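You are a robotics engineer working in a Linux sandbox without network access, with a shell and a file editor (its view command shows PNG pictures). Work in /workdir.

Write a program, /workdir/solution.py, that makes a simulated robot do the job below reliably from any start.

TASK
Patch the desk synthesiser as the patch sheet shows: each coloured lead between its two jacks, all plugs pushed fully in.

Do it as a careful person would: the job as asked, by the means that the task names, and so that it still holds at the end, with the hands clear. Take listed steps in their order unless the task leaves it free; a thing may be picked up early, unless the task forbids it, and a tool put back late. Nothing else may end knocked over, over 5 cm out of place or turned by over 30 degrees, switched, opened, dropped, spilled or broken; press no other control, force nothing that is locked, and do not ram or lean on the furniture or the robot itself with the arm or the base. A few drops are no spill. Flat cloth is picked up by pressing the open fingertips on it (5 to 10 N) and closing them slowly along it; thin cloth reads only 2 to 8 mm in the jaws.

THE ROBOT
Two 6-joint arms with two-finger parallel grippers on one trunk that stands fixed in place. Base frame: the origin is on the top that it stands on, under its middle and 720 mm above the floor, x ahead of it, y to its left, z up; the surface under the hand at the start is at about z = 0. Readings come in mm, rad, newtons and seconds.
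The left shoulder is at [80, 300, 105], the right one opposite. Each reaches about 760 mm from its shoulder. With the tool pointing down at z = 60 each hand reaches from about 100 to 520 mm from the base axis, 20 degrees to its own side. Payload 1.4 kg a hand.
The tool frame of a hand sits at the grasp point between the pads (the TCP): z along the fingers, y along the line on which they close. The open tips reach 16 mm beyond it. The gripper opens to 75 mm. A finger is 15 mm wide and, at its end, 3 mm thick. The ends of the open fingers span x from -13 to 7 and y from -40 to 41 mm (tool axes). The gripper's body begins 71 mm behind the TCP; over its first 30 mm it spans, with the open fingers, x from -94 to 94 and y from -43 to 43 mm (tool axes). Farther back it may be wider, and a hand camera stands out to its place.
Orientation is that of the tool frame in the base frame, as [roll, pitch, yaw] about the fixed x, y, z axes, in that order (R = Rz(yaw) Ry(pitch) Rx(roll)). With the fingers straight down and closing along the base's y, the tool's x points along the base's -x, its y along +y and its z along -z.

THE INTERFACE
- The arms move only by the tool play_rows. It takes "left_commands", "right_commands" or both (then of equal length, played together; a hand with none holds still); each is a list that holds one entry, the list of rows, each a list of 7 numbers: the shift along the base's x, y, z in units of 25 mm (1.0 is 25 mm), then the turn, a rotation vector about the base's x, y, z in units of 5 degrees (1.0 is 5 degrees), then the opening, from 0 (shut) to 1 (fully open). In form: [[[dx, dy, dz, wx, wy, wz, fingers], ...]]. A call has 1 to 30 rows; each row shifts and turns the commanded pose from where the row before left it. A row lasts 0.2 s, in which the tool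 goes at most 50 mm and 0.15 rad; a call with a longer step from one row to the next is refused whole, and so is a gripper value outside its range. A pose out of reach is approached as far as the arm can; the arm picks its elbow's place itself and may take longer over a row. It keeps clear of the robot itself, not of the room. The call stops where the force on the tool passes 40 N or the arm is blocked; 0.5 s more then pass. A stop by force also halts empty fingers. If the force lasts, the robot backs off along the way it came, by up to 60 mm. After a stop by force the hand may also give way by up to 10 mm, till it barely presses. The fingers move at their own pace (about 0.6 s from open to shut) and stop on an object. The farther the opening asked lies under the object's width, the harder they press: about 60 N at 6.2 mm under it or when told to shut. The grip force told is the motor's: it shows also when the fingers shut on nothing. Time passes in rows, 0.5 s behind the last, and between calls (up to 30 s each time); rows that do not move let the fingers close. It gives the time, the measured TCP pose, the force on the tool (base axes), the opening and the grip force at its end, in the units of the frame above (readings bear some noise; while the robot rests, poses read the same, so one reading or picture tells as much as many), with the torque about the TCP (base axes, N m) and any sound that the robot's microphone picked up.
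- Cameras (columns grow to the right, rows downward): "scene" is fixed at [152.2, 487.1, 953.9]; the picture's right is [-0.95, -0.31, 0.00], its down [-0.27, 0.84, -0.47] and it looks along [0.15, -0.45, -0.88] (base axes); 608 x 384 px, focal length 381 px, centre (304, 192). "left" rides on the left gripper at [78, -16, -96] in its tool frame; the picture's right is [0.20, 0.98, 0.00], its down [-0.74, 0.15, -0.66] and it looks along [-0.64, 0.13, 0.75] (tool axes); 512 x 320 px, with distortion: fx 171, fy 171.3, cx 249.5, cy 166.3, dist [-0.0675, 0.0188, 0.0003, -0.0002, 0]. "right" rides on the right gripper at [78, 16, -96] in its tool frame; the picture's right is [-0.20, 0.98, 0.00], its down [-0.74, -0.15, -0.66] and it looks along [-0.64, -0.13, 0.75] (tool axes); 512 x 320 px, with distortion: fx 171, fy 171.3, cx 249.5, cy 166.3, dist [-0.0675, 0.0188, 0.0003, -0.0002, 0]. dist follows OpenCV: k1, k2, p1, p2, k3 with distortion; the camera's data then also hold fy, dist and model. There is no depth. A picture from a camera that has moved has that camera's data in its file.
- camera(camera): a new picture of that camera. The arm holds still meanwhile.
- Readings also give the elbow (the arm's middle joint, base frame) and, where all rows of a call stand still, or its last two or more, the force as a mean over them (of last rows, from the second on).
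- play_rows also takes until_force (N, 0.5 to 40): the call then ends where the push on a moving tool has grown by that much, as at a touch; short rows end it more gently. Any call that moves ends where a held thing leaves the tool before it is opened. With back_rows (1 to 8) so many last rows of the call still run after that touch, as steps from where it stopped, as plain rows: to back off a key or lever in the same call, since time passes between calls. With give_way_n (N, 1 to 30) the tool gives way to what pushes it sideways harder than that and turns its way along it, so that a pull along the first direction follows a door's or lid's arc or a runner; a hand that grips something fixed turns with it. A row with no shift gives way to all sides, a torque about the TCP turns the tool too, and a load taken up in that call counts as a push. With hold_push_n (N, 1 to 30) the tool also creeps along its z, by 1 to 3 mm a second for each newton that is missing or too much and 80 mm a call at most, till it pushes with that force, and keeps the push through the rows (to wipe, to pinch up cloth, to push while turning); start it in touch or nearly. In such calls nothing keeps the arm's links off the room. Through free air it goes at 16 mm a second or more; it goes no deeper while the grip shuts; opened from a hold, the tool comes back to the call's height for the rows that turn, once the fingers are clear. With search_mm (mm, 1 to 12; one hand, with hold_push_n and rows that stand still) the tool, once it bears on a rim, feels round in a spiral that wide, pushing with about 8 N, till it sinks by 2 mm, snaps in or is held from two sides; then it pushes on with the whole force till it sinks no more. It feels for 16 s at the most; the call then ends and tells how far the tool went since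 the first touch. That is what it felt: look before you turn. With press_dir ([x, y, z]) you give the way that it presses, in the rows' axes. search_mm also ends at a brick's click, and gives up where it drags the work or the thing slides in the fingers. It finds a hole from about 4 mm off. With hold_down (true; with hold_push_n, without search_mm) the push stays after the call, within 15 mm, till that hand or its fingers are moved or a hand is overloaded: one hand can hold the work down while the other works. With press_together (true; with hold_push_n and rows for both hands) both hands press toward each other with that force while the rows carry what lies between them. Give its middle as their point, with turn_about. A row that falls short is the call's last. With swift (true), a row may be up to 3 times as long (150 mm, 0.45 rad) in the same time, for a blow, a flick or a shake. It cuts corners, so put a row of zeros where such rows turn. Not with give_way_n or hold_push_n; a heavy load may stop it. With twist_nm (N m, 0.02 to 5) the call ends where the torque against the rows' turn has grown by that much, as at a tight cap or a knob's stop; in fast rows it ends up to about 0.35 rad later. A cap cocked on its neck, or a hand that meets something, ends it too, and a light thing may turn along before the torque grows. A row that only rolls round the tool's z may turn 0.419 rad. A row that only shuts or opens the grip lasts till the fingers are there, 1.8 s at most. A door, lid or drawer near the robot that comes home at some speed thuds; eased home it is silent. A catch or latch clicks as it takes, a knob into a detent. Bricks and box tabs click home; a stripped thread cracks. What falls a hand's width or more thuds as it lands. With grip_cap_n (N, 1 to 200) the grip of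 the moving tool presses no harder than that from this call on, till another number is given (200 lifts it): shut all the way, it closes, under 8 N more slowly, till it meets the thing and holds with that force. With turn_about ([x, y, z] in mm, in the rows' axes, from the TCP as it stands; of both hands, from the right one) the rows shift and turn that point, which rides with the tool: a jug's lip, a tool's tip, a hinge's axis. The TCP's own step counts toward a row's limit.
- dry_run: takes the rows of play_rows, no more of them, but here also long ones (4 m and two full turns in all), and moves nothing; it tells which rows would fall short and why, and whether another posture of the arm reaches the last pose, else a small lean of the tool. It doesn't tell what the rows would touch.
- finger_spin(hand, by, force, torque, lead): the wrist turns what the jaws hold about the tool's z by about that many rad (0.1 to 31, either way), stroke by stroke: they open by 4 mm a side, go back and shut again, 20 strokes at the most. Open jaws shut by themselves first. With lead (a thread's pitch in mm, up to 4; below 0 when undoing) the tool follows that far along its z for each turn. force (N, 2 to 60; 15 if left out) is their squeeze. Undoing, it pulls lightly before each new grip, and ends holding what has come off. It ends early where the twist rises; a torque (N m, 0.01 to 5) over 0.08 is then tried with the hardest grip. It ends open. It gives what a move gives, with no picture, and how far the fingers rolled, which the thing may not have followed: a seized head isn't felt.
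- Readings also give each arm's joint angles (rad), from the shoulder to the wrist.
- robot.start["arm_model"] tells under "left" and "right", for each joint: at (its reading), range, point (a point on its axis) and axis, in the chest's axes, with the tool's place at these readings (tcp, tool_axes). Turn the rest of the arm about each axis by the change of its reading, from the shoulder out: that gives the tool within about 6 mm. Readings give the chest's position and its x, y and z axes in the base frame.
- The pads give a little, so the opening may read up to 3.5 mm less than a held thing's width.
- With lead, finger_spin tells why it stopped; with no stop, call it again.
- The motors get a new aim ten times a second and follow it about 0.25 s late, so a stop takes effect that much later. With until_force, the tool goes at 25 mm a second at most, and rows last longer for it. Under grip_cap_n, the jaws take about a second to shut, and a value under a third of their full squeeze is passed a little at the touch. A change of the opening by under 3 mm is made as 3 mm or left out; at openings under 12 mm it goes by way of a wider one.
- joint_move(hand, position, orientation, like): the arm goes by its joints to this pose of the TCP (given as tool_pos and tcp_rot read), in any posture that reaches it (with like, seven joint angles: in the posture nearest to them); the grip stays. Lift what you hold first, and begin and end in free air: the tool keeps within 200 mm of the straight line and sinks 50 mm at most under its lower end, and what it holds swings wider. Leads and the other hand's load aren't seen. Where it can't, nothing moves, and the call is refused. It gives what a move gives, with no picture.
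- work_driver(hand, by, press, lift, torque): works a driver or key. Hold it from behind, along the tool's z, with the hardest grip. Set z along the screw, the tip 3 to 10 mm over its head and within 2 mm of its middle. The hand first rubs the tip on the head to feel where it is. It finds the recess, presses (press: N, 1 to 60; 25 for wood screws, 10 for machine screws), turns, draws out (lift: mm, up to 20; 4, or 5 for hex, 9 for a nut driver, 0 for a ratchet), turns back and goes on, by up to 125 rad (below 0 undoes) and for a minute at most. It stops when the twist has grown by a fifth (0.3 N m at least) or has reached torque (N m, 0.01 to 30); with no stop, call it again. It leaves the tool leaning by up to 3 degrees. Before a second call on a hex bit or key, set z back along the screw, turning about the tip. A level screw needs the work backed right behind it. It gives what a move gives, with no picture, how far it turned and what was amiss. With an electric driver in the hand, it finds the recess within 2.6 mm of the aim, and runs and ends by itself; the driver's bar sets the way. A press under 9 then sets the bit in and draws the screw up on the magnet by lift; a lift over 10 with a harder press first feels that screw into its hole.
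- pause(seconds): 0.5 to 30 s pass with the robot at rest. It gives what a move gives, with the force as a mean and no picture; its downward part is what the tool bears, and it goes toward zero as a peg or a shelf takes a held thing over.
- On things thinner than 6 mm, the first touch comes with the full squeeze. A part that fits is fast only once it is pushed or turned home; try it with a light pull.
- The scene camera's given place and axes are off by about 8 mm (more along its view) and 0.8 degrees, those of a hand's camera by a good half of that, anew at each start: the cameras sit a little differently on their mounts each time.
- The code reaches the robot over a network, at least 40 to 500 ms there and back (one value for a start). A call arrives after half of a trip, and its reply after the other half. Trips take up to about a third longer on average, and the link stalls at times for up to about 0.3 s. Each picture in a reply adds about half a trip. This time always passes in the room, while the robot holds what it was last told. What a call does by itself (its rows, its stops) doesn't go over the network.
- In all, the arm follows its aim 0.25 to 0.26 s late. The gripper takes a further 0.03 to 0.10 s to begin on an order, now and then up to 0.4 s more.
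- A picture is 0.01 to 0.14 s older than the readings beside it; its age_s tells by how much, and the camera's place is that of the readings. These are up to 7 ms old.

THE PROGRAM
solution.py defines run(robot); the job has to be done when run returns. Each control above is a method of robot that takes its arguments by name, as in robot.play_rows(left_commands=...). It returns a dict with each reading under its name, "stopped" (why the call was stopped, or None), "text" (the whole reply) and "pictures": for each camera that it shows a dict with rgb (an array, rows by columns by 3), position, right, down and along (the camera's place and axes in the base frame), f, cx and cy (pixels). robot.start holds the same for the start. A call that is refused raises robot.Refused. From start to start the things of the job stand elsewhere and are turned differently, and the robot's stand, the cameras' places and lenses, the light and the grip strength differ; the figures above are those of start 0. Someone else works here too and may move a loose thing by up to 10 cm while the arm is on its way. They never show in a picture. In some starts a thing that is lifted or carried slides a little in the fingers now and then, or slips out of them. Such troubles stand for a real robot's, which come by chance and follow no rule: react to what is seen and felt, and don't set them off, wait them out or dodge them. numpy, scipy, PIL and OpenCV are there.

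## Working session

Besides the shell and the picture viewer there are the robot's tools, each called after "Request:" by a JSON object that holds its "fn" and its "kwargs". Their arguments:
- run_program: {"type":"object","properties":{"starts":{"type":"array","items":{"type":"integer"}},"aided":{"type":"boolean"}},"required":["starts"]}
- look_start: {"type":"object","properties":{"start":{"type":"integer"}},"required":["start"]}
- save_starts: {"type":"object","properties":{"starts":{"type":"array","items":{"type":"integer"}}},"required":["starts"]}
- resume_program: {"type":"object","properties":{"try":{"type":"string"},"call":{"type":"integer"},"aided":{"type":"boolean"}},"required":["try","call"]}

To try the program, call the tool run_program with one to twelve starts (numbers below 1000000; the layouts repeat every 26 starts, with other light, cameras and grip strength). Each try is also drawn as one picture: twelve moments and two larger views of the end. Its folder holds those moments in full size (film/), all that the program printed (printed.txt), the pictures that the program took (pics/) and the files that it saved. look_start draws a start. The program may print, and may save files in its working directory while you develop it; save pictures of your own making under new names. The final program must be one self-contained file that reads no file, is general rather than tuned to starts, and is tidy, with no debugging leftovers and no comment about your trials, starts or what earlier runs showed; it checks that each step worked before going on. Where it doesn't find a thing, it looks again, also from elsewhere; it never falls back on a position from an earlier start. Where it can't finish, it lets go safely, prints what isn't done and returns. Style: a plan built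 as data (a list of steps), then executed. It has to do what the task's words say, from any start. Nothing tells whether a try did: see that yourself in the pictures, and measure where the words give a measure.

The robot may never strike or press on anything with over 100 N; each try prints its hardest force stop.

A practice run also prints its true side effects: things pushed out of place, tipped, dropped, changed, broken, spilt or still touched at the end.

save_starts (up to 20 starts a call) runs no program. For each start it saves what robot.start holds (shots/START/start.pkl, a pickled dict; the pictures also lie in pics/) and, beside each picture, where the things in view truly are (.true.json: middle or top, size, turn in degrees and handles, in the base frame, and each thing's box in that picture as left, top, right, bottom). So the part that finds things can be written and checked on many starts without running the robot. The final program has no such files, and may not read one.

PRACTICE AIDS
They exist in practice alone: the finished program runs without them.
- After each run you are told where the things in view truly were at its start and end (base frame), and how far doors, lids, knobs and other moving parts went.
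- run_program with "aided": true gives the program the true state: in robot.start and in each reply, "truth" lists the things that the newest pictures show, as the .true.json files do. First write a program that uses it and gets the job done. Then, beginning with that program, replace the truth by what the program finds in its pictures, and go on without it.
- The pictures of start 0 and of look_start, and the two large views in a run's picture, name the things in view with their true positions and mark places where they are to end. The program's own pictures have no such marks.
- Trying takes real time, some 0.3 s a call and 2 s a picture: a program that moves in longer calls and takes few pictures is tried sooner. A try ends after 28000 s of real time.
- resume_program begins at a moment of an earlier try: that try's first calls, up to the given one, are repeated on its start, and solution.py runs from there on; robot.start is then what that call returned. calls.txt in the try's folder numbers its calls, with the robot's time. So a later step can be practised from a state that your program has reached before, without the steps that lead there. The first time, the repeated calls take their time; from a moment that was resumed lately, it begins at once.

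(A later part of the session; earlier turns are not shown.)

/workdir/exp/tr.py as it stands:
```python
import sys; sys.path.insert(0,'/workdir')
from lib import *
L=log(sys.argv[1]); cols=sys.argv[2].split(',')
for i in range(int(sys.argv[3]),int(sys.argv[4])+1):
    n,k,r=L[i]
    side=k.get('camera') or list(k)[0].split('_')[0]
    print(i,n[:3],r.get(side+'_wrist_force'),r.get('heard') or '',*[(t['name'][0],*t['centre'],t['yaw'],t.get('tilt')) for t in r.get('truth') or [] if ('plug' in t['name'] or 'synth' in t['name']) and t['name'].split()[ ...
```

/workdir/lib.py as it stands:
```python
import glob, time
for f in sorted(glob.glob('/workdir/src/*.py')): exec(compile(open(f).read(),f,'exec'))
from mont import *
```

View /workdir/tmp/a.png

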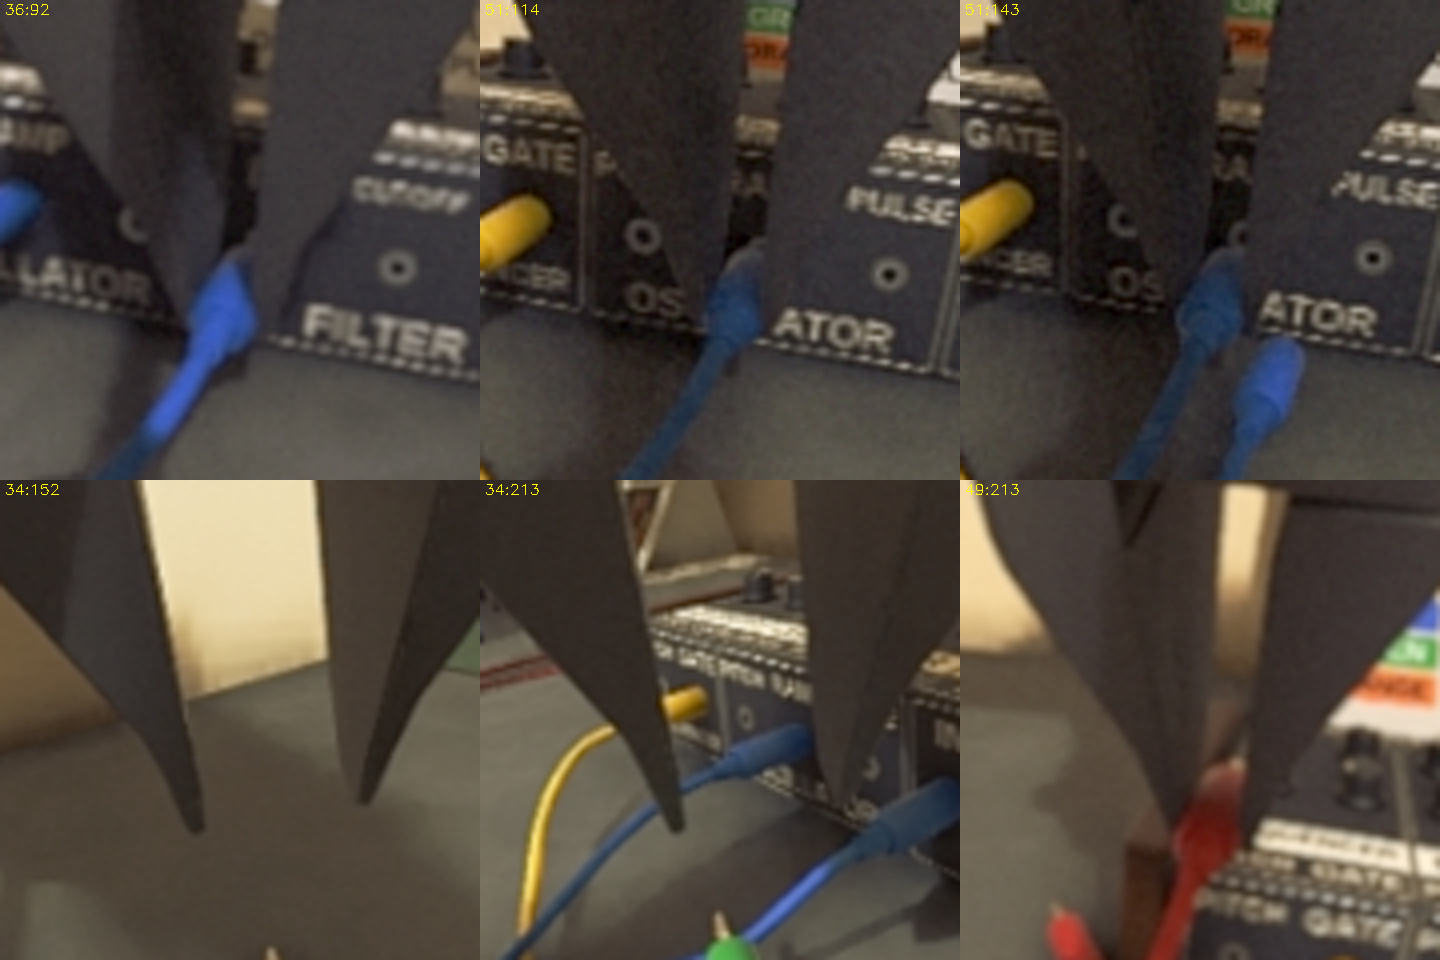

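```bash
cd /workdir; cat exp/holds2.py; python3 exp/stats.py 021 | cut -c1-250 | grep -v 'plain' | grep '\[' | head -70; diff <(sed -n '/def check_hold/,/def release/p' src_020/80_job.py) <(sed -n '/def check_hold/,/def release/p' src/80_job.py)
```

```text
import sys,glob; sys.path.insert(0,'/workdir')
from lib import *
np.set_printoptions(linewidth=200,suppress=True,precision=1)
def synth_at(L):
    out=[];last=None
    for n,k,r in L:
        s=[t for t in r.get('truth') or [] if t['name']=='desk synthesiser']
        if s: last=(*s[0]['centre'][:2],s[0]['yaw'])
        out.append(last)
    first=next((o for o in out if o),None)
    return [o or first for o in out]
def panels(L):
    S=synth_at(L); P={}
    for key in set(S):
        if key is None: continue
        T=pose(about_z((key[2]+180)%180-90),(*key[:2],0))@pose(None,(-66,0,0))
        pts={tuple(t['centre']) for (n,k,r),s in zip(L,S) if s==key and n=='camera' and 'panel' in dict(r.get('notes',[])) and 'hold' not in dict(r['notes']) for t in r.get('truth') or [] if t['name'].endswith('plug') and abs(t['centre'][2]-30)<.6}
        if len(pts)<2: continue
        q=carry(inverse(T),np.array(list(pts))); j=np.round(5.5-q[:,1]/32); res=q-np.array([jack_point(i)-(11.5,0,0) for i in j])
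        good=(abs(res[:,0])<2.8)&(abs(res[:,1])<2.5)
        if good.sum()<2: continue
        q,res=q[good],res[good]
        A=np.r_[np.c_[np.ones(len(q)),q[:,1]],[[1,0]],[[0,60]]]; b,a=np.linalg.lstsq(A,np.r_[res[:,0],0,0],rcond=None)[0]
        P[key]=T@nudge([b,res[:,1].mean(),0,0,0,-a])
    return [P.get(s) for s in S]
def samples(run,lim=450):
    L=log(run)[:lim]; P=panels(L); last={}
    for i,(n,k,r) in enumerate(L):
        notes=dict(r.get('notes',[]))
        for kk in ('plugs','down'):
            if kk in notes: last[kk]=i
        if 'hold' in notes and P[i] is not None and 'panel' in notes:
            h=notes['hold']; cam=notes['panel']['fit'][0]
            est=cam@inverse(h['mount'])@h['held']
            t=min((t for t in r['truth'] if t['name']==h['colour']+' plug'),key=lambda t:np.linalg.norm(carry(inverse(P[i]),t['centre'])-est[:3,3]))
            yield dict(run=run,i=i,side=k['camera'],colour=h['colour'],held=h['held'],mount=h['mount'],cam=cam,est=est,fit=cam@inverse(h['mount'])@h['fit'],true=carry(inverse(P[i]),t['centre']),tilt=t['tilt'],yaw=(t['yaw']-heading_of(P[i][:3,0]))%180-90,pic=r['pictures'][k['camera']],down=L[last['down']],idown=last['down'],hover=L[last['plugs']],tool=h['tool'])
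if __name__=='__main__':
  D=[]
  for d in sorted(g for a in sys.argv[1:] for g in glob.glob(f'/workdir/runs/{a}*')): D+=list(samples(d.split('/')[-1]))
  pickle.dump(D,open('/workdir/tmp/holds.pkl','wb'))
  for c in HUES:
    for side in('left','right'):
      S=[s for s in D if s['colour']==c and s['side']==side]
      if not S: continue
      for k in('est','fit'):
        e=np.array([s['true']-s[k][:3,3] for s in S]); print(c,side,k,len(S),'med',np.median(e,0),'mad',1.48*np.median(abs(e-np.median(e,0)),0))
  for s in D:
    e=s['true']-s['fit'][:3,3]
    if abs(e[0])>2.5 or np.hypot(*e[1:])>1.9 or abs(s['tilt']-90)>3.5: print(s['run'][4:],s['i'],s['side'][0],s['colour'],'est',s['true']-s['est'][:3,3],'fit',e,'tilt',s['tilt'],'yaw %.0f'%s['yaw'],'axis',np.degrees(s['est'][1:3,0]))
  309 g7L: h(-0.2,0.5,0.84) p10N [8.5,0.1,0.8] p10N SNAP8N p10N !The synthesiser is patched.!
  68 y1R: h(0.3,0.1,0.87) p11N [-4.1,2.0,-1.0] p10N [0.7,1.9,-0.2] p11N [0.6,0.8,-1.1] SNAP9N p11N 
  115 b3L: h(-0.4,-0.1,0.78) p12N [-2.0,-1.4,-2.2] SNAP8N p12N 
  150 b5L: h(0.6,-0.3,0.77) p13N [-5.3,-1.7,-1.4] p12N [-0.6,-2.3,-0.4] p11N [-0.5,-1.8,2.0] SNAP10N p10N 
  334 o9R: h(-0.1,0.1,0.89) p15N [2.4,0.1,-6.1] p12N [-0.7,0.5,-3.4] p11N [0.4,0.5,-1.6] p11N [0.9,0.6,1.1] p10N [-7.7,0.1,-2.5] LAY(-32) 
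  94 r4L: h(0.4,0.1,0.92) SNAP8N p10N GRIP h(-1.4,-0.5,0.81) p10N [9.4,-0.3,-0.3] SNAP11N(slid4) p12N GRIP p8N 
  230 b5L: h(0.1,-0.1,0.83) p14N [-3.7,0.4,-4.3] SNAP10N p10N 
  117 b5L: h(-0.5,-0.1,0.77) p14N [-3.9,-0.4,-4.1] SNAP8N p10N 
  147 g10R: h(0.4,0.2,0.77) p5N(slid17) [4.1,0.1,2.0] p8N(slid9) [-7.0,8.6,3.9] p8N [-0.8,12.7,8.8] p7N [-0.7,12.1,13.3] p8N [-0.3,14.4,10.3] LAY(78) 
  211 g10R: h(-3.9,-1.1,0.92) p8N(slid15) [1.3,0.1,6.3] p10N [-0.5,8.8,6.6] p8N [-0.4,9.3,6.2] p10N [-0.6,8.6,9.8] p9N [-0.5,9.4,5.6] LAY(-17) 
  300 g7R: !the right arm fell short of [348. -61. 105.]! 
  314 gNoneR: !the right arm fell short of [ 260. -238.  105.! 
  484 r0L: h(-0.2,-0.3,0.80) p6N(slid11) [5.9,-0.1,0.7] s0(5.9,0.95) GRIP SNAP5N p8N 
  524 r2L: h(0.1,-0.3,0.80) p14N [1.4,0.2,-7.2] p11N [-0.9,-0.1,-5.7] p13N [-3.9,-1.5,-0.6] p12N [-0.1,-1.0,-1.7] p11N [-0.5,-1.4,1.8] LAY(34) 
  121 b5L: !the left arm fell short of [301. 136.  40.]! 
  134 y8R: h(-0.5,-0.2,0.84) p13N [-1.9,1.2,-0.9] SNAP10N p9N 
  262 r0L: !the left arm fell short of [368. 298.  40.]! s0(-2.7,-0.35) s0(-9.7,-0.35) s0(0.0,-0.35) 
  305 r0L: !the left arm fell short of [371. 299.  40.]! !the left arm fell short of [389. 293.  25.]! 
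  657 r0L: h(-2.5,0.2,0.66) !the left arm was stopped: stopped in row 18 (l! s0(10.6,-0.13) s0(24.7,0.21) s0(28.4,0.58) !the left arm fell short of [284. 216.  28.]! s0(-0.3,-0.35) s0(29.4,0.15) s0(0.0,-0.35) !the left arm fell short of [258. 187.  3
  774 b5L: h(-3.0,0.9,0.77) p15N [-7.1,-1.4,-4.6] p11N [-1.0,-1.1,-0.9] p10N [-0.6,-1.1,1.6] SNAP6N p10N 
  836 g10L: !the left arm was stopped: left hand out of rea! s0(23.8,0.37) s0(26.6,0.38) s0(21.0,0.33) !the left arm fell short of [303. 333.  25.]! s0(23.4,0.34) s0(21.3,0.22) s0(22.7,0.35) 
  129 y1R: h(-0.1,0.1,0.82) p11N [-1.7,1.8,-0.4] SNAP8N p9N 
  195 g7R: h(0.2,0.1,0.83) p13N [-2.3,0.1,-1.8] SNAP8N p8N 
  303 r2L: h(-0.8,-0.0,0.79) p14N(slid3) [-4.4,0.8,-4.5] SNAP6N p10N !The synthesiser is patched.!
  69 y1R: h(-0.3,-0.3,0.91) p9N [8.6,-0.1,0.5] SNAP12N p12N 
  281 o9R: h(-0.1,-0.3,0.91) p7N [10.9,0.2,-0.9] p8N p6N s9(3.4,0.96) GRIP SNAP5N p8N !The synthesiser is patched.!
  171 y1R: h(-0.9,-0.6,0.84) p10N [7.6,0.1,0.8] p9N p9N(slid5) s1(5.5,0.96) GRIP SNAP6N p9N 
  137 g10R: h(0.4,0.3,0.79) p11N(slid4) [-1.3,0.0,-4.4] SNAP7N p10N 
  204 r0L: h(-2.2,0.6,0.86) p9N(slid10) [-3.8,-2.1,-4.5] p9N [-1.2,-6.0,4.1] p8N [-0.6,-5.5,6.9] p9N [-0.3,-8.2,2.8] p10N [-0.5,-6.4,6.2] LAY(52) 
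  305 r2L: h(-0.7,0.1,0.82) p13N [-3.1,-2.0,-1.8] SNAP6N p9N 
  335 o11R: h(-0.7,-0.1,0.86) p5N(slid5) [11.8,0.3,-0.3] p8N(slid5) s11(3.8,0.96) GRIP SNAP8N p8N 
  47 y8R: h(-0.1,0.1,0.87) p10N [-2.3,1.9,-1.8] SNAP8N p7N 
  106 y1R: h(0.2,-0.2,0.82) p9N [0.1,2.1,0.7] SNAP8N p12N 
  178 b5L: h(-0.3,-0.2,0.72) p15N [-3.4,0.2,-3.2] SNAP7N p11N 
  213 g10R: !the left arm fell short of [248.  13.  28.]! !the left arm fell short of [269. 271.  28.]! 
  44 y8R: h(0.5,0.2,0.81) p13N [-2.7,1.2,-3.1] SNAP7N p11N 
  100 b3L: h(-2.3,0.2,0.75) !the left arm was stopped: stopped in row 18 (l! !the left arm fell short of [329.  47. 105.]! s3(7.9,-0.53) s3(40.3,0.36) s3(6.3,-0.43) 
  132 b3L: h(-0.6,-0.0,0.83) SNAP9N p10N !the right arm fell short of [256.  26.  25.]! !the left arm fell short of [242. 198.  25.]! 
  230 b5R: h(-2.5,-0.8,0.75) p14N [1.2,0.1,0.9] p14N [-0.4,0.3,1.7] p13N [-0.4,0.3,1.1] p11N [-0.1,0.3,0.6] SNAP13N p11N 
  413 o9R: h(0.3,-0.0,0.83) p12N(slid4) [-2.1,0.7,-3.4] SNAP7N p12N 
  452 g10R: h(0.3,0.2,0.78) p9N(slid5) [6.7,0.4,0.6] SNAP8N p9N 
1c1
<     def check_hold(self, arm, colour, held, view):
---
>     def check_hold(self, arm, colour, held, picture):
3,7c3,7
<         local = inverse(arm.mount) @ held
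<         upward = np.cross(unit(local[:3, 3]), local[:3, 1])
<         values, score = PlugPicture(view).fit(colour, lambda values: moved(local, values @ [upward, local[:3, 1]]),
<                                               np.zeros(2), (1.5, 1), np.array([3, 0.7]))
<         fitted = held @ pose(None, (values[0] / (upward @ local[:3, 0]), 0, 0))
---
>         place = arm.tool @ held
>         upward = np.cross(unit(place[:3, 3] - picture.eye), place[:3, 1])
>         values, score = picture.fit(colour, lambda values: moved(place, values @ [upward, place[:3, 1]]),
>                                     np.zeros(2), (1.5, 1), np.array([3, 0.7]))
>         fitted = held @ pose(None, (values[0] / (upward @ place[:3, 0]), 0, 0))
```

```bash
cd /workdir; sed -i 's/lim=450/lim=900/' exp/holds2.py; python3 exp/holds2.py 020 021 2>&1 | cut -c1-200; sed -n '/^\[147\]/,/^\[17[5-9]\]/p' runs/021_start34/dbg.txt | cut -c1-220;  python3 exp/tr.py 021_start34 green,desk 158 175 | cut -c1-260
```

```text
Traceback (most recent call last):
  File "/workdir/exp/holds2.py", line 39, in <module>
    for d in sorted(g for a in sys.argv[1:] for g in glob.glob(f'/workdir/runs/{a}*')): D+=list(samples(d.split('/')[-1]))
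                                                                                           ~~~~^^^^^^^^^^^^^^^^^^^^^^^^^^^
  File "/workdir/exp/holds2.py", line 36, in samples
    yield dict(run=run,i=i,side=k['camera'],colour=h['colour'],held=h['held'],mount=h['mount'],cam=cam,est=est,fit=cam@inverse(h['mount'])@h['fit'],true=carry(inverse(P[i]),t['centre']),tilt=t['tilt']
                                                                                                                                                                                                        
KeyError: 'down'
[147] seating 5 [1.09 0.37] 0.92
[147] STEP green lead into AMPLIFIER IN
[147] take green [ 493.78 -298.16] -22.68 right (False, 28, 0, 0, 28.0) 0.3 10
[152] right sees g0.95/0.00+0(508,-260,-22) g0.94/0.00+0(492,-297,-22)
[155] touch 0.28 [-1.3  1.6  5.5]
[155] down [ 0.19 -0.02  0.31] 0.28
[161] hold [0.38 0.2 ] 0.77 10.3
[162] aimed -9 [0. 0.] [-9.87 -0.09 -1.43]
[163] aimed -6 [0. 0.] [-6.91 -0.96 -0.04]
[164] aimed -3 [0. 0.] [-4.06 -0.41 -1.15]
[165] aimed 0.5 [0. 0.] [-3.78 -0.13 -2.87]
[166] aimed 1.5 [0. 0.] [-3.54 -0.4  -2.7 ]
[167] aimed 1.5 [0. 0.] [-3.36 -0.65 -2.23]
[168] press [15 16] [26.45 -8.31  3.81] [-5.1 -1.  -2.5] 
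[169] panel moved [14.56 -8.99  2.11 -0.   -0.02  0.05] 0.41
[169] stuck [4.14 0.12 1.99]
[170] press [19.04  0.  ] [16.63 -3.31  4.58] [ 8.5 -0.2 -5.3] 
[171] aimed -9 [0. 0.] [-18.43   2.95   5.54]
[172] aimed -6 [0. 0.] [-9.71  2.    0.99]
[173] aimed -3 [0. 0.] [-3.03  0.26  0.06]
[174] aimed 0.5 [0. 0.] [-0.75 -0.96 -0.99]
[175] aimed 1.5 [0. 0.] [ 1.41  0.37 -0.24]
158 pla [-0.4, -0.7, -0.8]  ('g', 524.0, -262.0, 6.0, -113.0, 90) ('g', 346.0, -142.0, 93.0, -89.0, 90) ('d', 440.0, 6.0, 36.0, -89.0, 0)
159 cam None  ('g', 524.0, -261.0, 6.0, -113.0, 90) ('g', 346.0, -142.0, 93.0, -89.0, 90) ('d', 440.0, 6.0, 36.0, -89.0, 0)
160 pla [0.9, 0.1, -0.1]  ('g', 524.0, -260.0, 6.0, -113.0, 90) ('g', 346.0, -140.0, 29.0, -89.0, 90) ('d', 440.0, 6.0, 36.0, -89.0, 0)
161 cam None  ('g', 346.0, -140.0, 29.0, -89.0, 90) ('d', 440.0, 6.0, 36.0, -89.0, 0)
162 pla [-1.6, -2.2, -0.7]  ('g', 345.0, -141.0, 28.0, -89.0, 89) ('d', 440.0, 6.0, 36.0, -89.0, 0)
163 pla [0.0, -0.6, 0.4]  ('g', 348.0, -141.0, 28.0, -89.0, 90) ('d', 440.0, 6.0, 36.0, -89.0, 0)
164 pla [-2.5, 0.9, 1.1]  ('g', 350.0, -140.0, 28.0, -88.0, 90) ('d', 440.0, 6.0, 36.0, -89.0, 0)
165 pla [-2.1, 0.7, 0.0]  ('g', 350.0, -139.0, 26.0, -88.0, 89) ('d', 440.0, 6.0, 36.0, -89.0, 0)
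166 pla [-2.6, -0.5, -0.6]  ('g', 350.0, -140.0, 26.0, -88.0, 89) ('d', 440.0, 6.0, 36.0, -89.0, 0)
167 pla [-3.4, -0.3, -0.7]  ('g', 350.0, -140.0, 26.0, -88.0, 88) ('d', 440.0, 6.0, 36.0, -89.0, 0)
168 pla [-5.1, -1.0, -2.5]  ('g', 377.0, -146.0, 29.0, -89.0, 92) ('d', 450.0, 4.0, 36.0, -85.0, 0)
169 cam None  ('g', 377.0, -146.0, 29.0, -89.0, 92) ('d', 450.0, 4.0, 36.0, -85.0, 0)
170 pla [8.5, -0.2, -5.3]  ('g', 376.0, -145.0, 29.0, -90.0, 94) ('d', 450.0, 4.0, 36.0, -85.0, 0)
171 pla [2.5, 1.4, -0.1]  ('g', 340.0, -140.0, 32.0, -88.0, 87) ('d', 448.0, 4.0, 36.0, -86.0, 0)
172 pla [-0.7, 0.4, -0.1]  ('g', 348.0, -138.0, 27.0, -88.0, 88) ('d', 448.0, 4.0, 36.0, -86.0, 0)
173 pla [-0.8, -0.3, 0.2]  ('g', 355.0, -140.0, 26.0, -88.0, 88) ('d', 448.0, 4.0, 36.0, -86.0, 0)
174 pla [-0.9, -0.9, 0.0]  ('g', 356.0, -141.0, 25.0, -89.0, 88) ('d', 448.0, 4.0, 36.0, -86.0, 0)
175 pla [-1.6, 0.3, -0.3]  ('g', 359.0, -140.0, 26.0, -89.0, 88) ('d', 448.0, 4.0, 36.0, -86.0, 0)
```

```bash
cd /workdir; sed -i "s/,down=L\[last\['down'\]\],idown=last\['down'\],hover=L\[last\['plugs'\]\]/,hover=L[last['plugs']],ihover=last['plugs']/" exp/holds2.py; python3 exp/holds2.py 018 020 021 2>&1 | cut -c1-200
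```

```text
red left est 79 med [0.4 0.  0.7] mad [1.3 0.4 0.9]
red left fit 79 med [1.3 0.  0.7] mad [2.9 0.4 0.9]
red right est 5 med [-0.1  0.5  1.1] mad [0.6 0.2 0.9]
red right fit 5 med [1.3 0.5 1.2] mad [1.  0.2 0.9]
orange right est 74 med [-0.6 -0.2  0.3] mad [1.1 0.4 0.9]
orange right fit 74 med [-0.6 -0.2  0.3] mad [1.7 0.4 0.9]
yellow left est 3 med [-0.3  0.   0.9] mad [1.4 0.3 0.4]
yellow left fit 3 med [-0.5  0.   0.9] mad [3.8 0.3 0.4]
yellow right est 64 med [0.5 0.  0.2] mad [1.4 0.4 0.9]
yellow right fit 64 med [-0.3  0.   0.2] mad [2.1 0.4 0.9]
green left est 10 med [ 0.1 -0.   1.3] mad [2.4 0.4 2.1]
green left fit 10 med [ 0.5 -0.   1.3] mad [3.3 0.4 2.1]
green right est 66 med [ 1.5 -0.1  0.3] mad [2.4 0.3 0.9]
green right fit 66 med [ 0.5 -0.1  0.3] mad [1.9 0.3 0.8]
blue left est 70 med [ 1.5 -0.1  0.3] mad [2.2 0.4 1. ]
blue left fit 70 med [ 2.2 -0.1  0.3] mad [2.8 0.3 0.9]
blue right est 3 med [ 0.9 -0.2  1.5] mad [1.9 0.5 1.1]
blue right fit 3 med [-2.1 -0.2  1.5] mad [9.2 0.5 1. ]
start1 140 r orange est [-2.9  0.2  1.9] fit [-3.3  0.2  1.9] tilt 90 yaw -0 axis [ 0.  -0.1]
start1 242 r blue est [0.9 0.1 1.5] fit [-2.1  0.1  1.5] tilt 86 yaw -8 axis [-0.1  0.3]
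start1 347 l red est [ 1.2 -0.6  1.6] fit [ 3.3 -0.6  1.6] tilt 90 yaw -0 axis [-0.6 -0. ]
start1 367 l red est [-1.2  0.4  2.4] fit [-1.3  0.4  2.4] tilt 91 yaw -3 axis [0.1 0.2]
start10 62 l blue est [6.2 0.  0.2] fit [6.  0.  0.2] tilt 89 yaw -0 axis [-0.1 -0.2]
start10 87 l blue est [8.8 0.2 0.8] fit [8.1 0.2 0.8] tilt 89 yaw 1 axis [ 0.3 -0. ]
start10 104 l red est [1.2 0.3 1.8] fit [2.7 0.3 1.8] tilt 90 yaw 1 axis [-0.2  0. ]
start10 129 l red est [ 4.5  0.3 -0.3] fit [ 5.7  0.3 -0.3] tilt 90 yaw 0 axis [0.1 0.3]
start10 150 r orange est [-0.3  0.3  1.3] fit [-3.3  0.3  1.3] tilt 90 yaw -1 axis [ 0.  -0.3]
start10 229 l yellow est [-0.3 -0.4  2.6] fit [-3.2 -0.4  2.6] tilt 91 yaw 3 axis [-0.   0.1]
start10 257 l green est [-14.5   0.1  10.9] fit [-27.1   0.1  10.8] tilt 64 yaw 3 axis [0.2 0.1]
start10 281 l green est [-0.8 -0.4  2.3] fit [-2.3 -0.4  2.3] tilt 81 yaw -2 axis [0.3 0. ]
start10 334 l green est [-7.7 -0.4  4.5] fit [-7.2 -0.4  4.5] tilt 95 yaw 1 axis [-0.1 -0.5]
start10 373 r green est [10.1 -0.  -0.6] fit [ 5.4 -0.  -0.6] tilt 77 yaw -2 axis [ 0.2 -0.4]
start10 425 l green est [ 0.2 -0.2  0.8] fit [ 4.2 -0.2  0.8] tilt 90 yaw -0 axis [ 0.  -0.2]
start10 575 l green est [-0.  -0.1  2.1] fit [-1.2 -0.1  2.1] tilt 80 yaw -1 axis [ 0.2 -0.9]
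start11 53 l blue est [ 6.9 -0.1 -0.1] fit [ 4.7 -0.1 -0.1] tilt 90 yaw 0 axis [-0.  -0.1]
start11 110 l red est [-2.5  0.2  0.7] fit [3.2 0.2 0.7] tilt 91 yaw 0 axis [ 0.2 -0. ]
start11 178 r green est [ 8.2 -0.1  2.8] fit [-3.7 -0.2  2.8] tilt 90 yaw 1 axis [0.4 0.1]
start11 199 r green est [-0.6  0.2  1.9] fit [-3.   0.2  1.9] tilt 85 yaw 5 axis [0.3 0.3]
start11 237 r orange est [ 3.5 -0.3 -1.2] fit [ 2.5 -0.3 -1.2] tilt 89 yaw 0 axis [ 0.4 -0.5]
start11 279 r orange est [-1.8 -0.5  1.5] fit [-3.9 -0.5  1.5] tilt 91 yaw -1 axis [0.2 0.2]
start12 235 l red est [ 4.5 -0.   0.7] fit [ 4.6 -0.   0.7] tilt 89 yaw 0 axis [ 0.1 -0.2]
start12 258 r orange est [-0.8 -0.1  1.6] fit [-3.1 -0.1  1.6] tilt 90 yaw 0 axis [-0.   0.1]
start14 269 l red est [-1.8 -0.3  1.9] fit [-1.4 -0.3  1.9] tilt 90 yaw -1 axis [-0.8 -0.3]
start15 73 r yellow est [1.1 0.4 0.7] fit [-2.7  0.4  0.7] tilt 91 yaw -0 axis [-0.3  0.3]
start15 100 l blue est [1.1 0.1 1.4] fit [-3.1  0.1  1.4] tilt 91 yaw 1 axis [ 0.3 -0.2]
start15 135 r blue est [13.5 -0.9  6. ] fit [-8.3 -0.9  5.4] tilt 112 yaw -2 axis [-0.1  1.5]
start15 157 l blue est [ 0.9  0.  -2.6] fit [ 4.9  0.  -2.6] tilt 89 yaw -0 axis [-0.4 -0.4]
start15 184 r green est [ 8.1  0.2 -0.9] fit [ 3.5  0.3 -0.9] tilt 89 yaw -0 axis [-0.1 -0.4]
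start15 217 r green est [ 7.2 -0.5  0.5] fit [ 2.8 -0.5  0.5] tilt 90 yaw -1 axis [-0.5 -0.3]
start15 240 l red est [0.3 0.2 2. ] fit [-3.9  0.2  2.1] tilt 89 yaw -1 axis [-0.6 -0.5]
start16 82 l blue est [11.4 -0.   4.5] fit [-1.3  0.   4.2] tilt 107 yaw -1 axis [-0.1  1.3]
start16 106 l blue est [ 8.8 -0.1  0.3] fit [ 3.8 -0.1  0.3] tilt 89 yaw -1 axis [ 0.1 -0.5]
start16 175 r orange est [-3.5  0.1  1.5] fit [-5.1  0.1  1.5] tilt 91 yaw -0 axis [ 0.5 -0.3]
start16 369 r yellow est [-1.5  0.   2.5] fit [-3.6  0.   2.5] tilt 82 yaw 1 axis [0.1 0.9]
start21 147 l blue est [ 3.3  0.6 -1.9] fit [ 3.1  0.6 -1.9] tilt 91 yaw -3 axis [-0.2 -0.1]
start21 172 r green est [-0.8 -0.2  0.8] fit [-3.2 -0.2  0.8] tilt 91 yaw -1 axis [-0.1 -0.2]
start21 192 r green est [0.1 0.2 1. ] fit [-2.5  0.2  1. ] tilt 91 yaw -1 axis [-0.3  0.2]
start21 211 r orange est [-3.6  0.1  0.9] fit [-3.5  0.1  0.9] tilt 90 yaw -1 axis [ 0.1 -0.1]
start22 257 r yellow est [ 0.4 -0.1  1.9] fit [-2.1 -0.1  2. ] tilt 89 yaw 0 axis [ 0.8 -0.3]
start22 282 r green est [-2.3  0.3  1.6] fit [-3.8  0.3  1.6] tilt 90 yaw 0 axis [ 0.7 -1. ]
start22 355 l red est [1.3 0.3 0.9] fit [3.7 0.3 0.9] tilt 90 yaw 0 axis [0.5 0.3]
start24 134 r green est [-2.6  0.1  1.2] fit [-2.7  0.1  1.2] tilt 85 yaw -36 axis [ 0.2 -0.1]
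start7 364 l blue est [ 2.2 -0.2 -1. ] fit [ 3.5 -0.3 -1. ] tilt 92 yaw -5 axis [-1.   1.4]
start7 412 r green est [-1.8  0.4  1.1] fit [-2.6  0.4  1.1] tilt 90 yaw -1 axis [-0.1 -0.8]
start9 54 r yellow est [-2.7  0.2  0.2] fit [-3.4  0.2  0.2] tilt 91 yaw -0 axis [-0.   0.2]
start9 73 r yellow est [0.4 0.1 1.4] fit [-4.2  0.1  1.3] tilt 90 yaw -0 axis [-0.2  0.3]
start9 157 r green est [-1.8 -0.5  1.3] fit [-2.7 -0.5  1.3] tilt 90 yaw 1 axis [-0.1  0.1]
start9 215 l red est [-4.  -0.2  2.3] fit [-1.4 -0.2  2.3] tilt 90 yaw -0 axis [-0.8  0. ]
start0 169 r green est [ 7.8 -0.1 -2. ] fit [ 7.  -0.1 -2. ] tilt 90 yaw 1 axis [ 0.2 -0. ]
start0 290 r orange est [ 3.4 -0.6 -1.7] fit [ 4.1 -0.6 -1.7] tilt 90 yaw 0 axis [ 0.1 -0.1]
start10 67 l red est [1.2 0.  0.8] fit [4.2 0.  0.8] tilt 90 yaw 0 axis [-0.3 -0.1]
start10 90 l red est [-0.8  0.3 -0.2] fit [ 3.6  0.3 -0.2] tilt 90 yaw 0 axis [-0.1 -0. ]
start10 276 l blue est [ 1.3  0.3 -0. ] fit [ 5.8  0.2 -0. ] tilt 90 yaw 0 axis [-0.1  0.1]
start10 301 r yellow est [ 6.7  0.1 -2.2] fit [ 6.3  0.1 -2.2] tilt 89 yaw 0 axis [ 0.2 -0.2]
start10 835 l green est [ 2.6  0.2 -0.5] fit [18.8  0.  -0.7] tilt 88 yaw 0 axis [-0.7 -1. ]
start16 54 l blue est [ 3.2  0.2 -0.7] fit [ 4.   0.2 -0.7] tilt 91 yaw -0 axis [ 0.2 -0.3]
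start16 77 l blue est [ 3.1  0.  -0.3] fit [ 3.7  0.  -0.3] tilt 90 yaw -0 axis [ 0.1 -0.2]
start16 97 l red est [ 9.   0.3 -1.6] fit [ 8.   0.3 -1.6] tilt 89 yaw -0 axis [-0.2 -0. ]
start16 221 r green est [ 7.8 -0.2 -1.8] fit [ 6.2 -0.2 -1.8] tilt 90 yaw -0 axis [ 0.  -0.2]
start17 165 r orange est [ 6.1 -0.2 -2.3] fit [ 5.8 -0.2 -2.3] tilt 90 yaw -1 axis [-0.1 -0.2]
start19 55 l blue est [ 3.9  0.2 -1. ] fit [ 5.   0.2 -1. ] tilt 90 yaw -0 axis [-0.1 -0.2]
start19 77 l blue est [ 6.   0.3 -1.7] fit [ 6.7  0.3 -1.7] tilt 90 yaw -0 axis [ 0.1 -0.2]
start20 53 l red est [ 1.1 -0.2 -0.3] fit [ 2.7 -0.2 -0.3] tilt 90 yaw -0 axis [-0.3  0. ]
start20 436 l blue est [-0.2 -0.6 -0.8] fit [ 5.3 -0.6 -0.9] tilt 89 yaw -0 axis [-0.1 -0.5]
start22 54 l blue est [ 1.  -0.1  0.3] fit [ 2.8 -0.1  0.3] tilt 90 yaw -0 axis [-0.2 -0.4]
start22 241 l red est [1.1 0.6 2.2] fit [1.3 0.6 2.2] tilt 89 yaw 1 axis [0.3 0.7]
start25 56 r yellow est [ 1.8 -0.4  0.8] fit [ 2.7 -0.4  0.8] tilt 90 yaw -0 axis [ 0.1 -0.3]
start25 81 r yellow est [ 1.3  0.5 -1.5] fit [ 4.8  0.5 -1.5] tilt 90 yaw -0 axis [ 0.1 -0.1]
start25 104 l blue est [ 0.9 -0.6  0.2] fit [ 4.2 -0.6  0.2] tilt 89 yaw 1 axis [-0.1 -0.2]
start25 126 l blue est [ 1.6 -0.1 -0.8] fit [ 5.8 -0.1 -0.8] tilt 89 yaw 1 axis [-0.1 -0. ]
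start25 146 l red est [-0.6  0.3  1. ] fit [4.5 0.3 1. ] tilt 90 yaw 1 axis [-0.3  0. ]
start25 169 l red est [ 1.2 -0.   0.7] fit [ 6.3 -0.   0.6] tilt 90 yaw 1 axis [ 0.  -0.3]
start25 193 r green est [2.  0.1 0.5] fit [3.2 0.1 0.5] tilt 90 yaw -0 axis [ 0.1 -0. ]
start25 217 r green est [ 0.5 -0.3  0.1] fit [ 4.3 -0.3  0.1] tilt 90 yaw 0 axis [ 0.2 -0.1]
start25 328 r orange est [ 1.9  0.4 -0.4] fit [ 3.8  0.4 -0.4] tilt 89 yaw 0 axis [0.2 0.1]
start25 352 r orange est [1.3 0.2 3.1] fit [-2.6  0.2  3.1] tilt 89 yaw -0 axis [0.2 0.1]
start4 187 r orange est [ 4.  -0.5 -2.1] fit [ 4.4 -0.5 -2.1] tilt 90 yaw -0 axis [ 0.  -0.1]
start4 283 l blue est [ 1.8 -0.2  0.4] fit [ 5.  -0.2  0.5] tilt 90 yaw -0 axis [-0.2  0.6]
start7 57 r yellow est [ 3.9 -0.1 -1.7] fit [ 6.1 -0.1 -1.7] tilt 90 yaw -0 axis [-0.2 -0.1]
start7 209 l blue est [ 9.   0.1 -1.7] fit [ 7.3  0.1 -1.7] tilt 90 yaw -0 axis [-0.  -0.2]
start8 102 l blue est [ 3.5 -0.5 -1.8] fit [ 6.1 -0.5 -1.8] tilt 89 yaw -0 axis [-0.1  0.1]
start8 317 r orange est [ 0.8 -0.9 -0.9] fit [ 2.7 -0.9 -0.9] tilt 92 yaw -1 axis [-0.3  0.3]
start8 353 r orange est [0.1 0.3 0.1] fit [2.8 0.3 0.1] tilt 90 yaw -1 axis [-0.9  0.2]
start8 398 l red est [ 0.8  0.3 -0.1] fit [ 4.8  0.3 -0.1] tilt 91 yaw -1 axis [-0.5  0.1]
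start8 506 r green est [ 1.7 -0.  -0.3] fit [ 4.1 -0.1 -0.3] tilt 90 yaw -1 axis [-0.2  0.5]
start31 79 r yellow est [ 6.5  0.8 -2.5] fit [ 5.8  0.8 -2.5] tilt 90 yaw 0 axis [0.3 0.1]
start31 161 l blue est [ 6.8 -0.4 -1.9] fit [ 5.4 -0.4 -1.9] tilt 90 yaw 0 axis [-0.2 -0.2]
start31 346 r orange est [ 4.8 -0.1 -1.9] fit [ 5.  -0.1 -1.9] tilt 89 yaw 0 axis [0.1 0. ]
start33 84 r yellow est [ 0.   0.8 -0.5] fit [ 3.1  0.8 -0.5] tilt 89 yaw -0 axis [0.3 0.2]
start33 137 r red est [-0.5  0.6  1.1] fit [2.6 0.6 1.2] tilt 90 yaw -0 axis [0.1 0.1]
start33 243 l blue est [ 4.7  0.  -1.3] fit [ 4.3  0.  -1.3] tilt 90 yaw -0 axis [-0.2  0.1]
start34 128 l blue est [ 4.4 -0.1 -1.7] fit [ 5.5 -0.1 -1.7] tilt 90 yaw -1 axis [ 0.  -0.2]
start34 161 r green est [ 5.4 -0.3 -1.9] fit [ 4.4 -0.3 -1.9] tilt 90 yaw -0 axis [ 0.1 -0.4]
start34 498 l red est [ 4.1  0.2 -1.4] fit [ 4.7  0.2 -1.4] tilt 89 yaw -0 axis [-0.5 -0.1]
start34 535 l red est [ 6.2 -0.5 -2.3] fit [ 6.  -0.5 -2.3] tilt 89 yaw 1 axis [ 0.4 -0.1]
start36 67 l blue est [0.6 0.3 0.1] fit [5.4 0.3 0.1] tilt 89 yaw -1 axis [-0.5 -0.3]
start36 92 l blue est [3.9 0.3 0.4] fit [10.2  0.3  0.4] tilt 90 yaw 0 axis [ 0.  -0.1]
start36 149 r yellow est [ 2.4  0.5 -1.3] fit [ 3.6  0.5 -1.3] tilt 89 yaw 0 axis [0.3 0.2]
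start36 245 l red est [ 5.3  0.2 -1.5] fit [13.3  0.2 -1.4] tilt 90 yaw 0 axis [-0.2  0.4]
start36 351 l red est [-1.2  0.   0.8] fit [ 4.9 -0.1  1.1] tilt 97 yaw -1 axis [-0.6  3. ]
start36 671 l red est [ 0.7  0.4 -2.4] fit [ 6.6  0.3 -2.1] tilt 88 yaw -1 axis [-1.   2.3]
start36 785 l blue est [ 1.1 -0.1  0.4] fit [ 8.4 -0.1  0.4] tilt 89 yaw -0 axis [-0.3  0. ]
start38 68 l blue est [ 2.7 -0.7 -0.9] fit [ 5.5 -0.7 -0.9] tilt 90 yaw 1 axis [0.3 0.2]
start38 206 r green est [ 4.4  0.8 -1.4] fit [ 3.9  0.8 -1.4] tilt 90 yaw -0 axis [0.  0.5]
start38 267 r orange est [ 7.6 -0.4 -2.1] fit [ 5.  -0.3 -2.1] tilt 92 yaw -2 axis [-0.5  0.2]
start38 314 l red est [ 5.8  0.1 -0.8] fit [ 7.7  0.1 -0.8] tilt 90 yaw 1 axis [0.3 0.1]
start46 66 l blue est [-0.1 -0.1  0.2] fit [ 4.6 -0.1  0.2] tilt 90 yaw 0 axis [0.3 0. ]
start46 89 l blue est [-0.  -0.8  0.7] fit [ 3.3 -0.8  0.7] tilt 90 yaw -1 axis [-0. -0.]
start48 149 r green est [ 6.3  0.4 -1.5] fit [ 3.   0.4 -1.5] tilt 90 yaw -1 axis [ 0.  -0.3]
start49 55 l blue est [ 0.1  0.2 -0.1] fit [ 3.4  0.2 -0.1] tilt 91 yaw -0 axis [-0.1 -0.1]
start49 78 l blue est [ 1.5  0.3 -0.6] fit [ 3.4  0.3 -0.6] tilt 90 yaw 1 axis [ 0.1 -0.1]
start49 149 r green est [ 4.2 -0.4 -0.9] fit [ 3.3 -0.4 -0.9] tilt 90 yaw -0 axis [-0.  -0.1]
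start49 182 r green est [ 3.  -0.1 -1.3] fit [ 4.7 -0.1 -1.3] tilt 91 yaw -1 axis [-0.5  0.3]
start49 215 l red est [ 0.1 -0.4 -0.4] fit [ 4.8 -0.4 -0.3] tilt 90 yaw 0 axis [-0.2  0.2]
start49 274 l red est [1.  0.2 0.7] fit [5.1 0.2 0.8] tilt 90 yaw 1 axis [0.6 0.3]
start49 316 l red est [ 3.3  0.4 -1.5] fit [ 4.8  0.4 -1.5] tilt 89 yaw 1 axis [0.8 0.1]
start49 501 l red est [ 1.1 -0.6 -0.4] fit [ 3.9 -0.5 -0.4] tilt 89 yaw 1 axis [ 0.3 -0.3]
start50 60 r yellow est [ 3.  -0.7 -1.9] fit [ 3.3 -0.7 -1.9] tilt 90 yaw -0 axis [0.2 0.1]
start50 189 l blue est [ 5.2 -0.6 -1.5] fit [ 5.9 -0.6 -1.5] tilt 89 yaw -0 axis [-0.2 -0.4]
start50 452 r orange est [ 3.6 -0.3 -1.9] fit [ 4.  -0.3 -1.9] tilt 90 yaw -0 axis [ 0.2 -0.3]
start51 57 r yellow est [ 6.5  0.1 -1.6] fit [ 5.4  0.1 -1.6] tilt 90 yaw -0 axis [-0.   0.2]
start51 114 l blue est [ 6.3  0.3 -1.8] fit [12.1  0.2 -1.8] tilt 90 yaw -0 axis [-0.1 -0. ]
start51 143 l blue est [1.3 0.4 0.5] fit [2.7 0.4 0.5] tilt 90 yaw 1 axis [ 0.2 -0.2]
start51 243 r blue est [-0.4 -0.2  0.8] fit [ 5.4 -0.2  0.9] tilt 86 yaw -0 axis [-0.1  0.5]
start51 326 l red est [ 2.9  0.2 -1. ] fit [ 3.4  0.2 -1. ] tilt 90 yaw 1 axis [0.4 0.2]
start51 352 l red est [5.1 0.5 0.9] fit [3.3 0.5 0.9] tilt 82 yaw 2 axis [-0.   0.3]
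start51 374 l red est [-0.   0.4 -0.3] fit [ 3.5  0.5 -0.3] tilt 90 yaw -0 axis [0.3 0.3]
start51 424 r orange est [ 5.3  0.1 -1.5] fit [ 4.7  0.1 -1.6] tilt 90 yaw -0 axis [0.1 0.4]
start51 463 r green est [ 5.3 -0.  -1.7] fit [ 4.6 -0.  -1.8] tilt 91 yaw 0 axis [0.4 0.3]
start51 508 r green est [ 0.4 -0.6  0.4] fit [ 2.9 -0.6  0.4] tilt 90 yaw -0 axis [-0.2  0.4]
```

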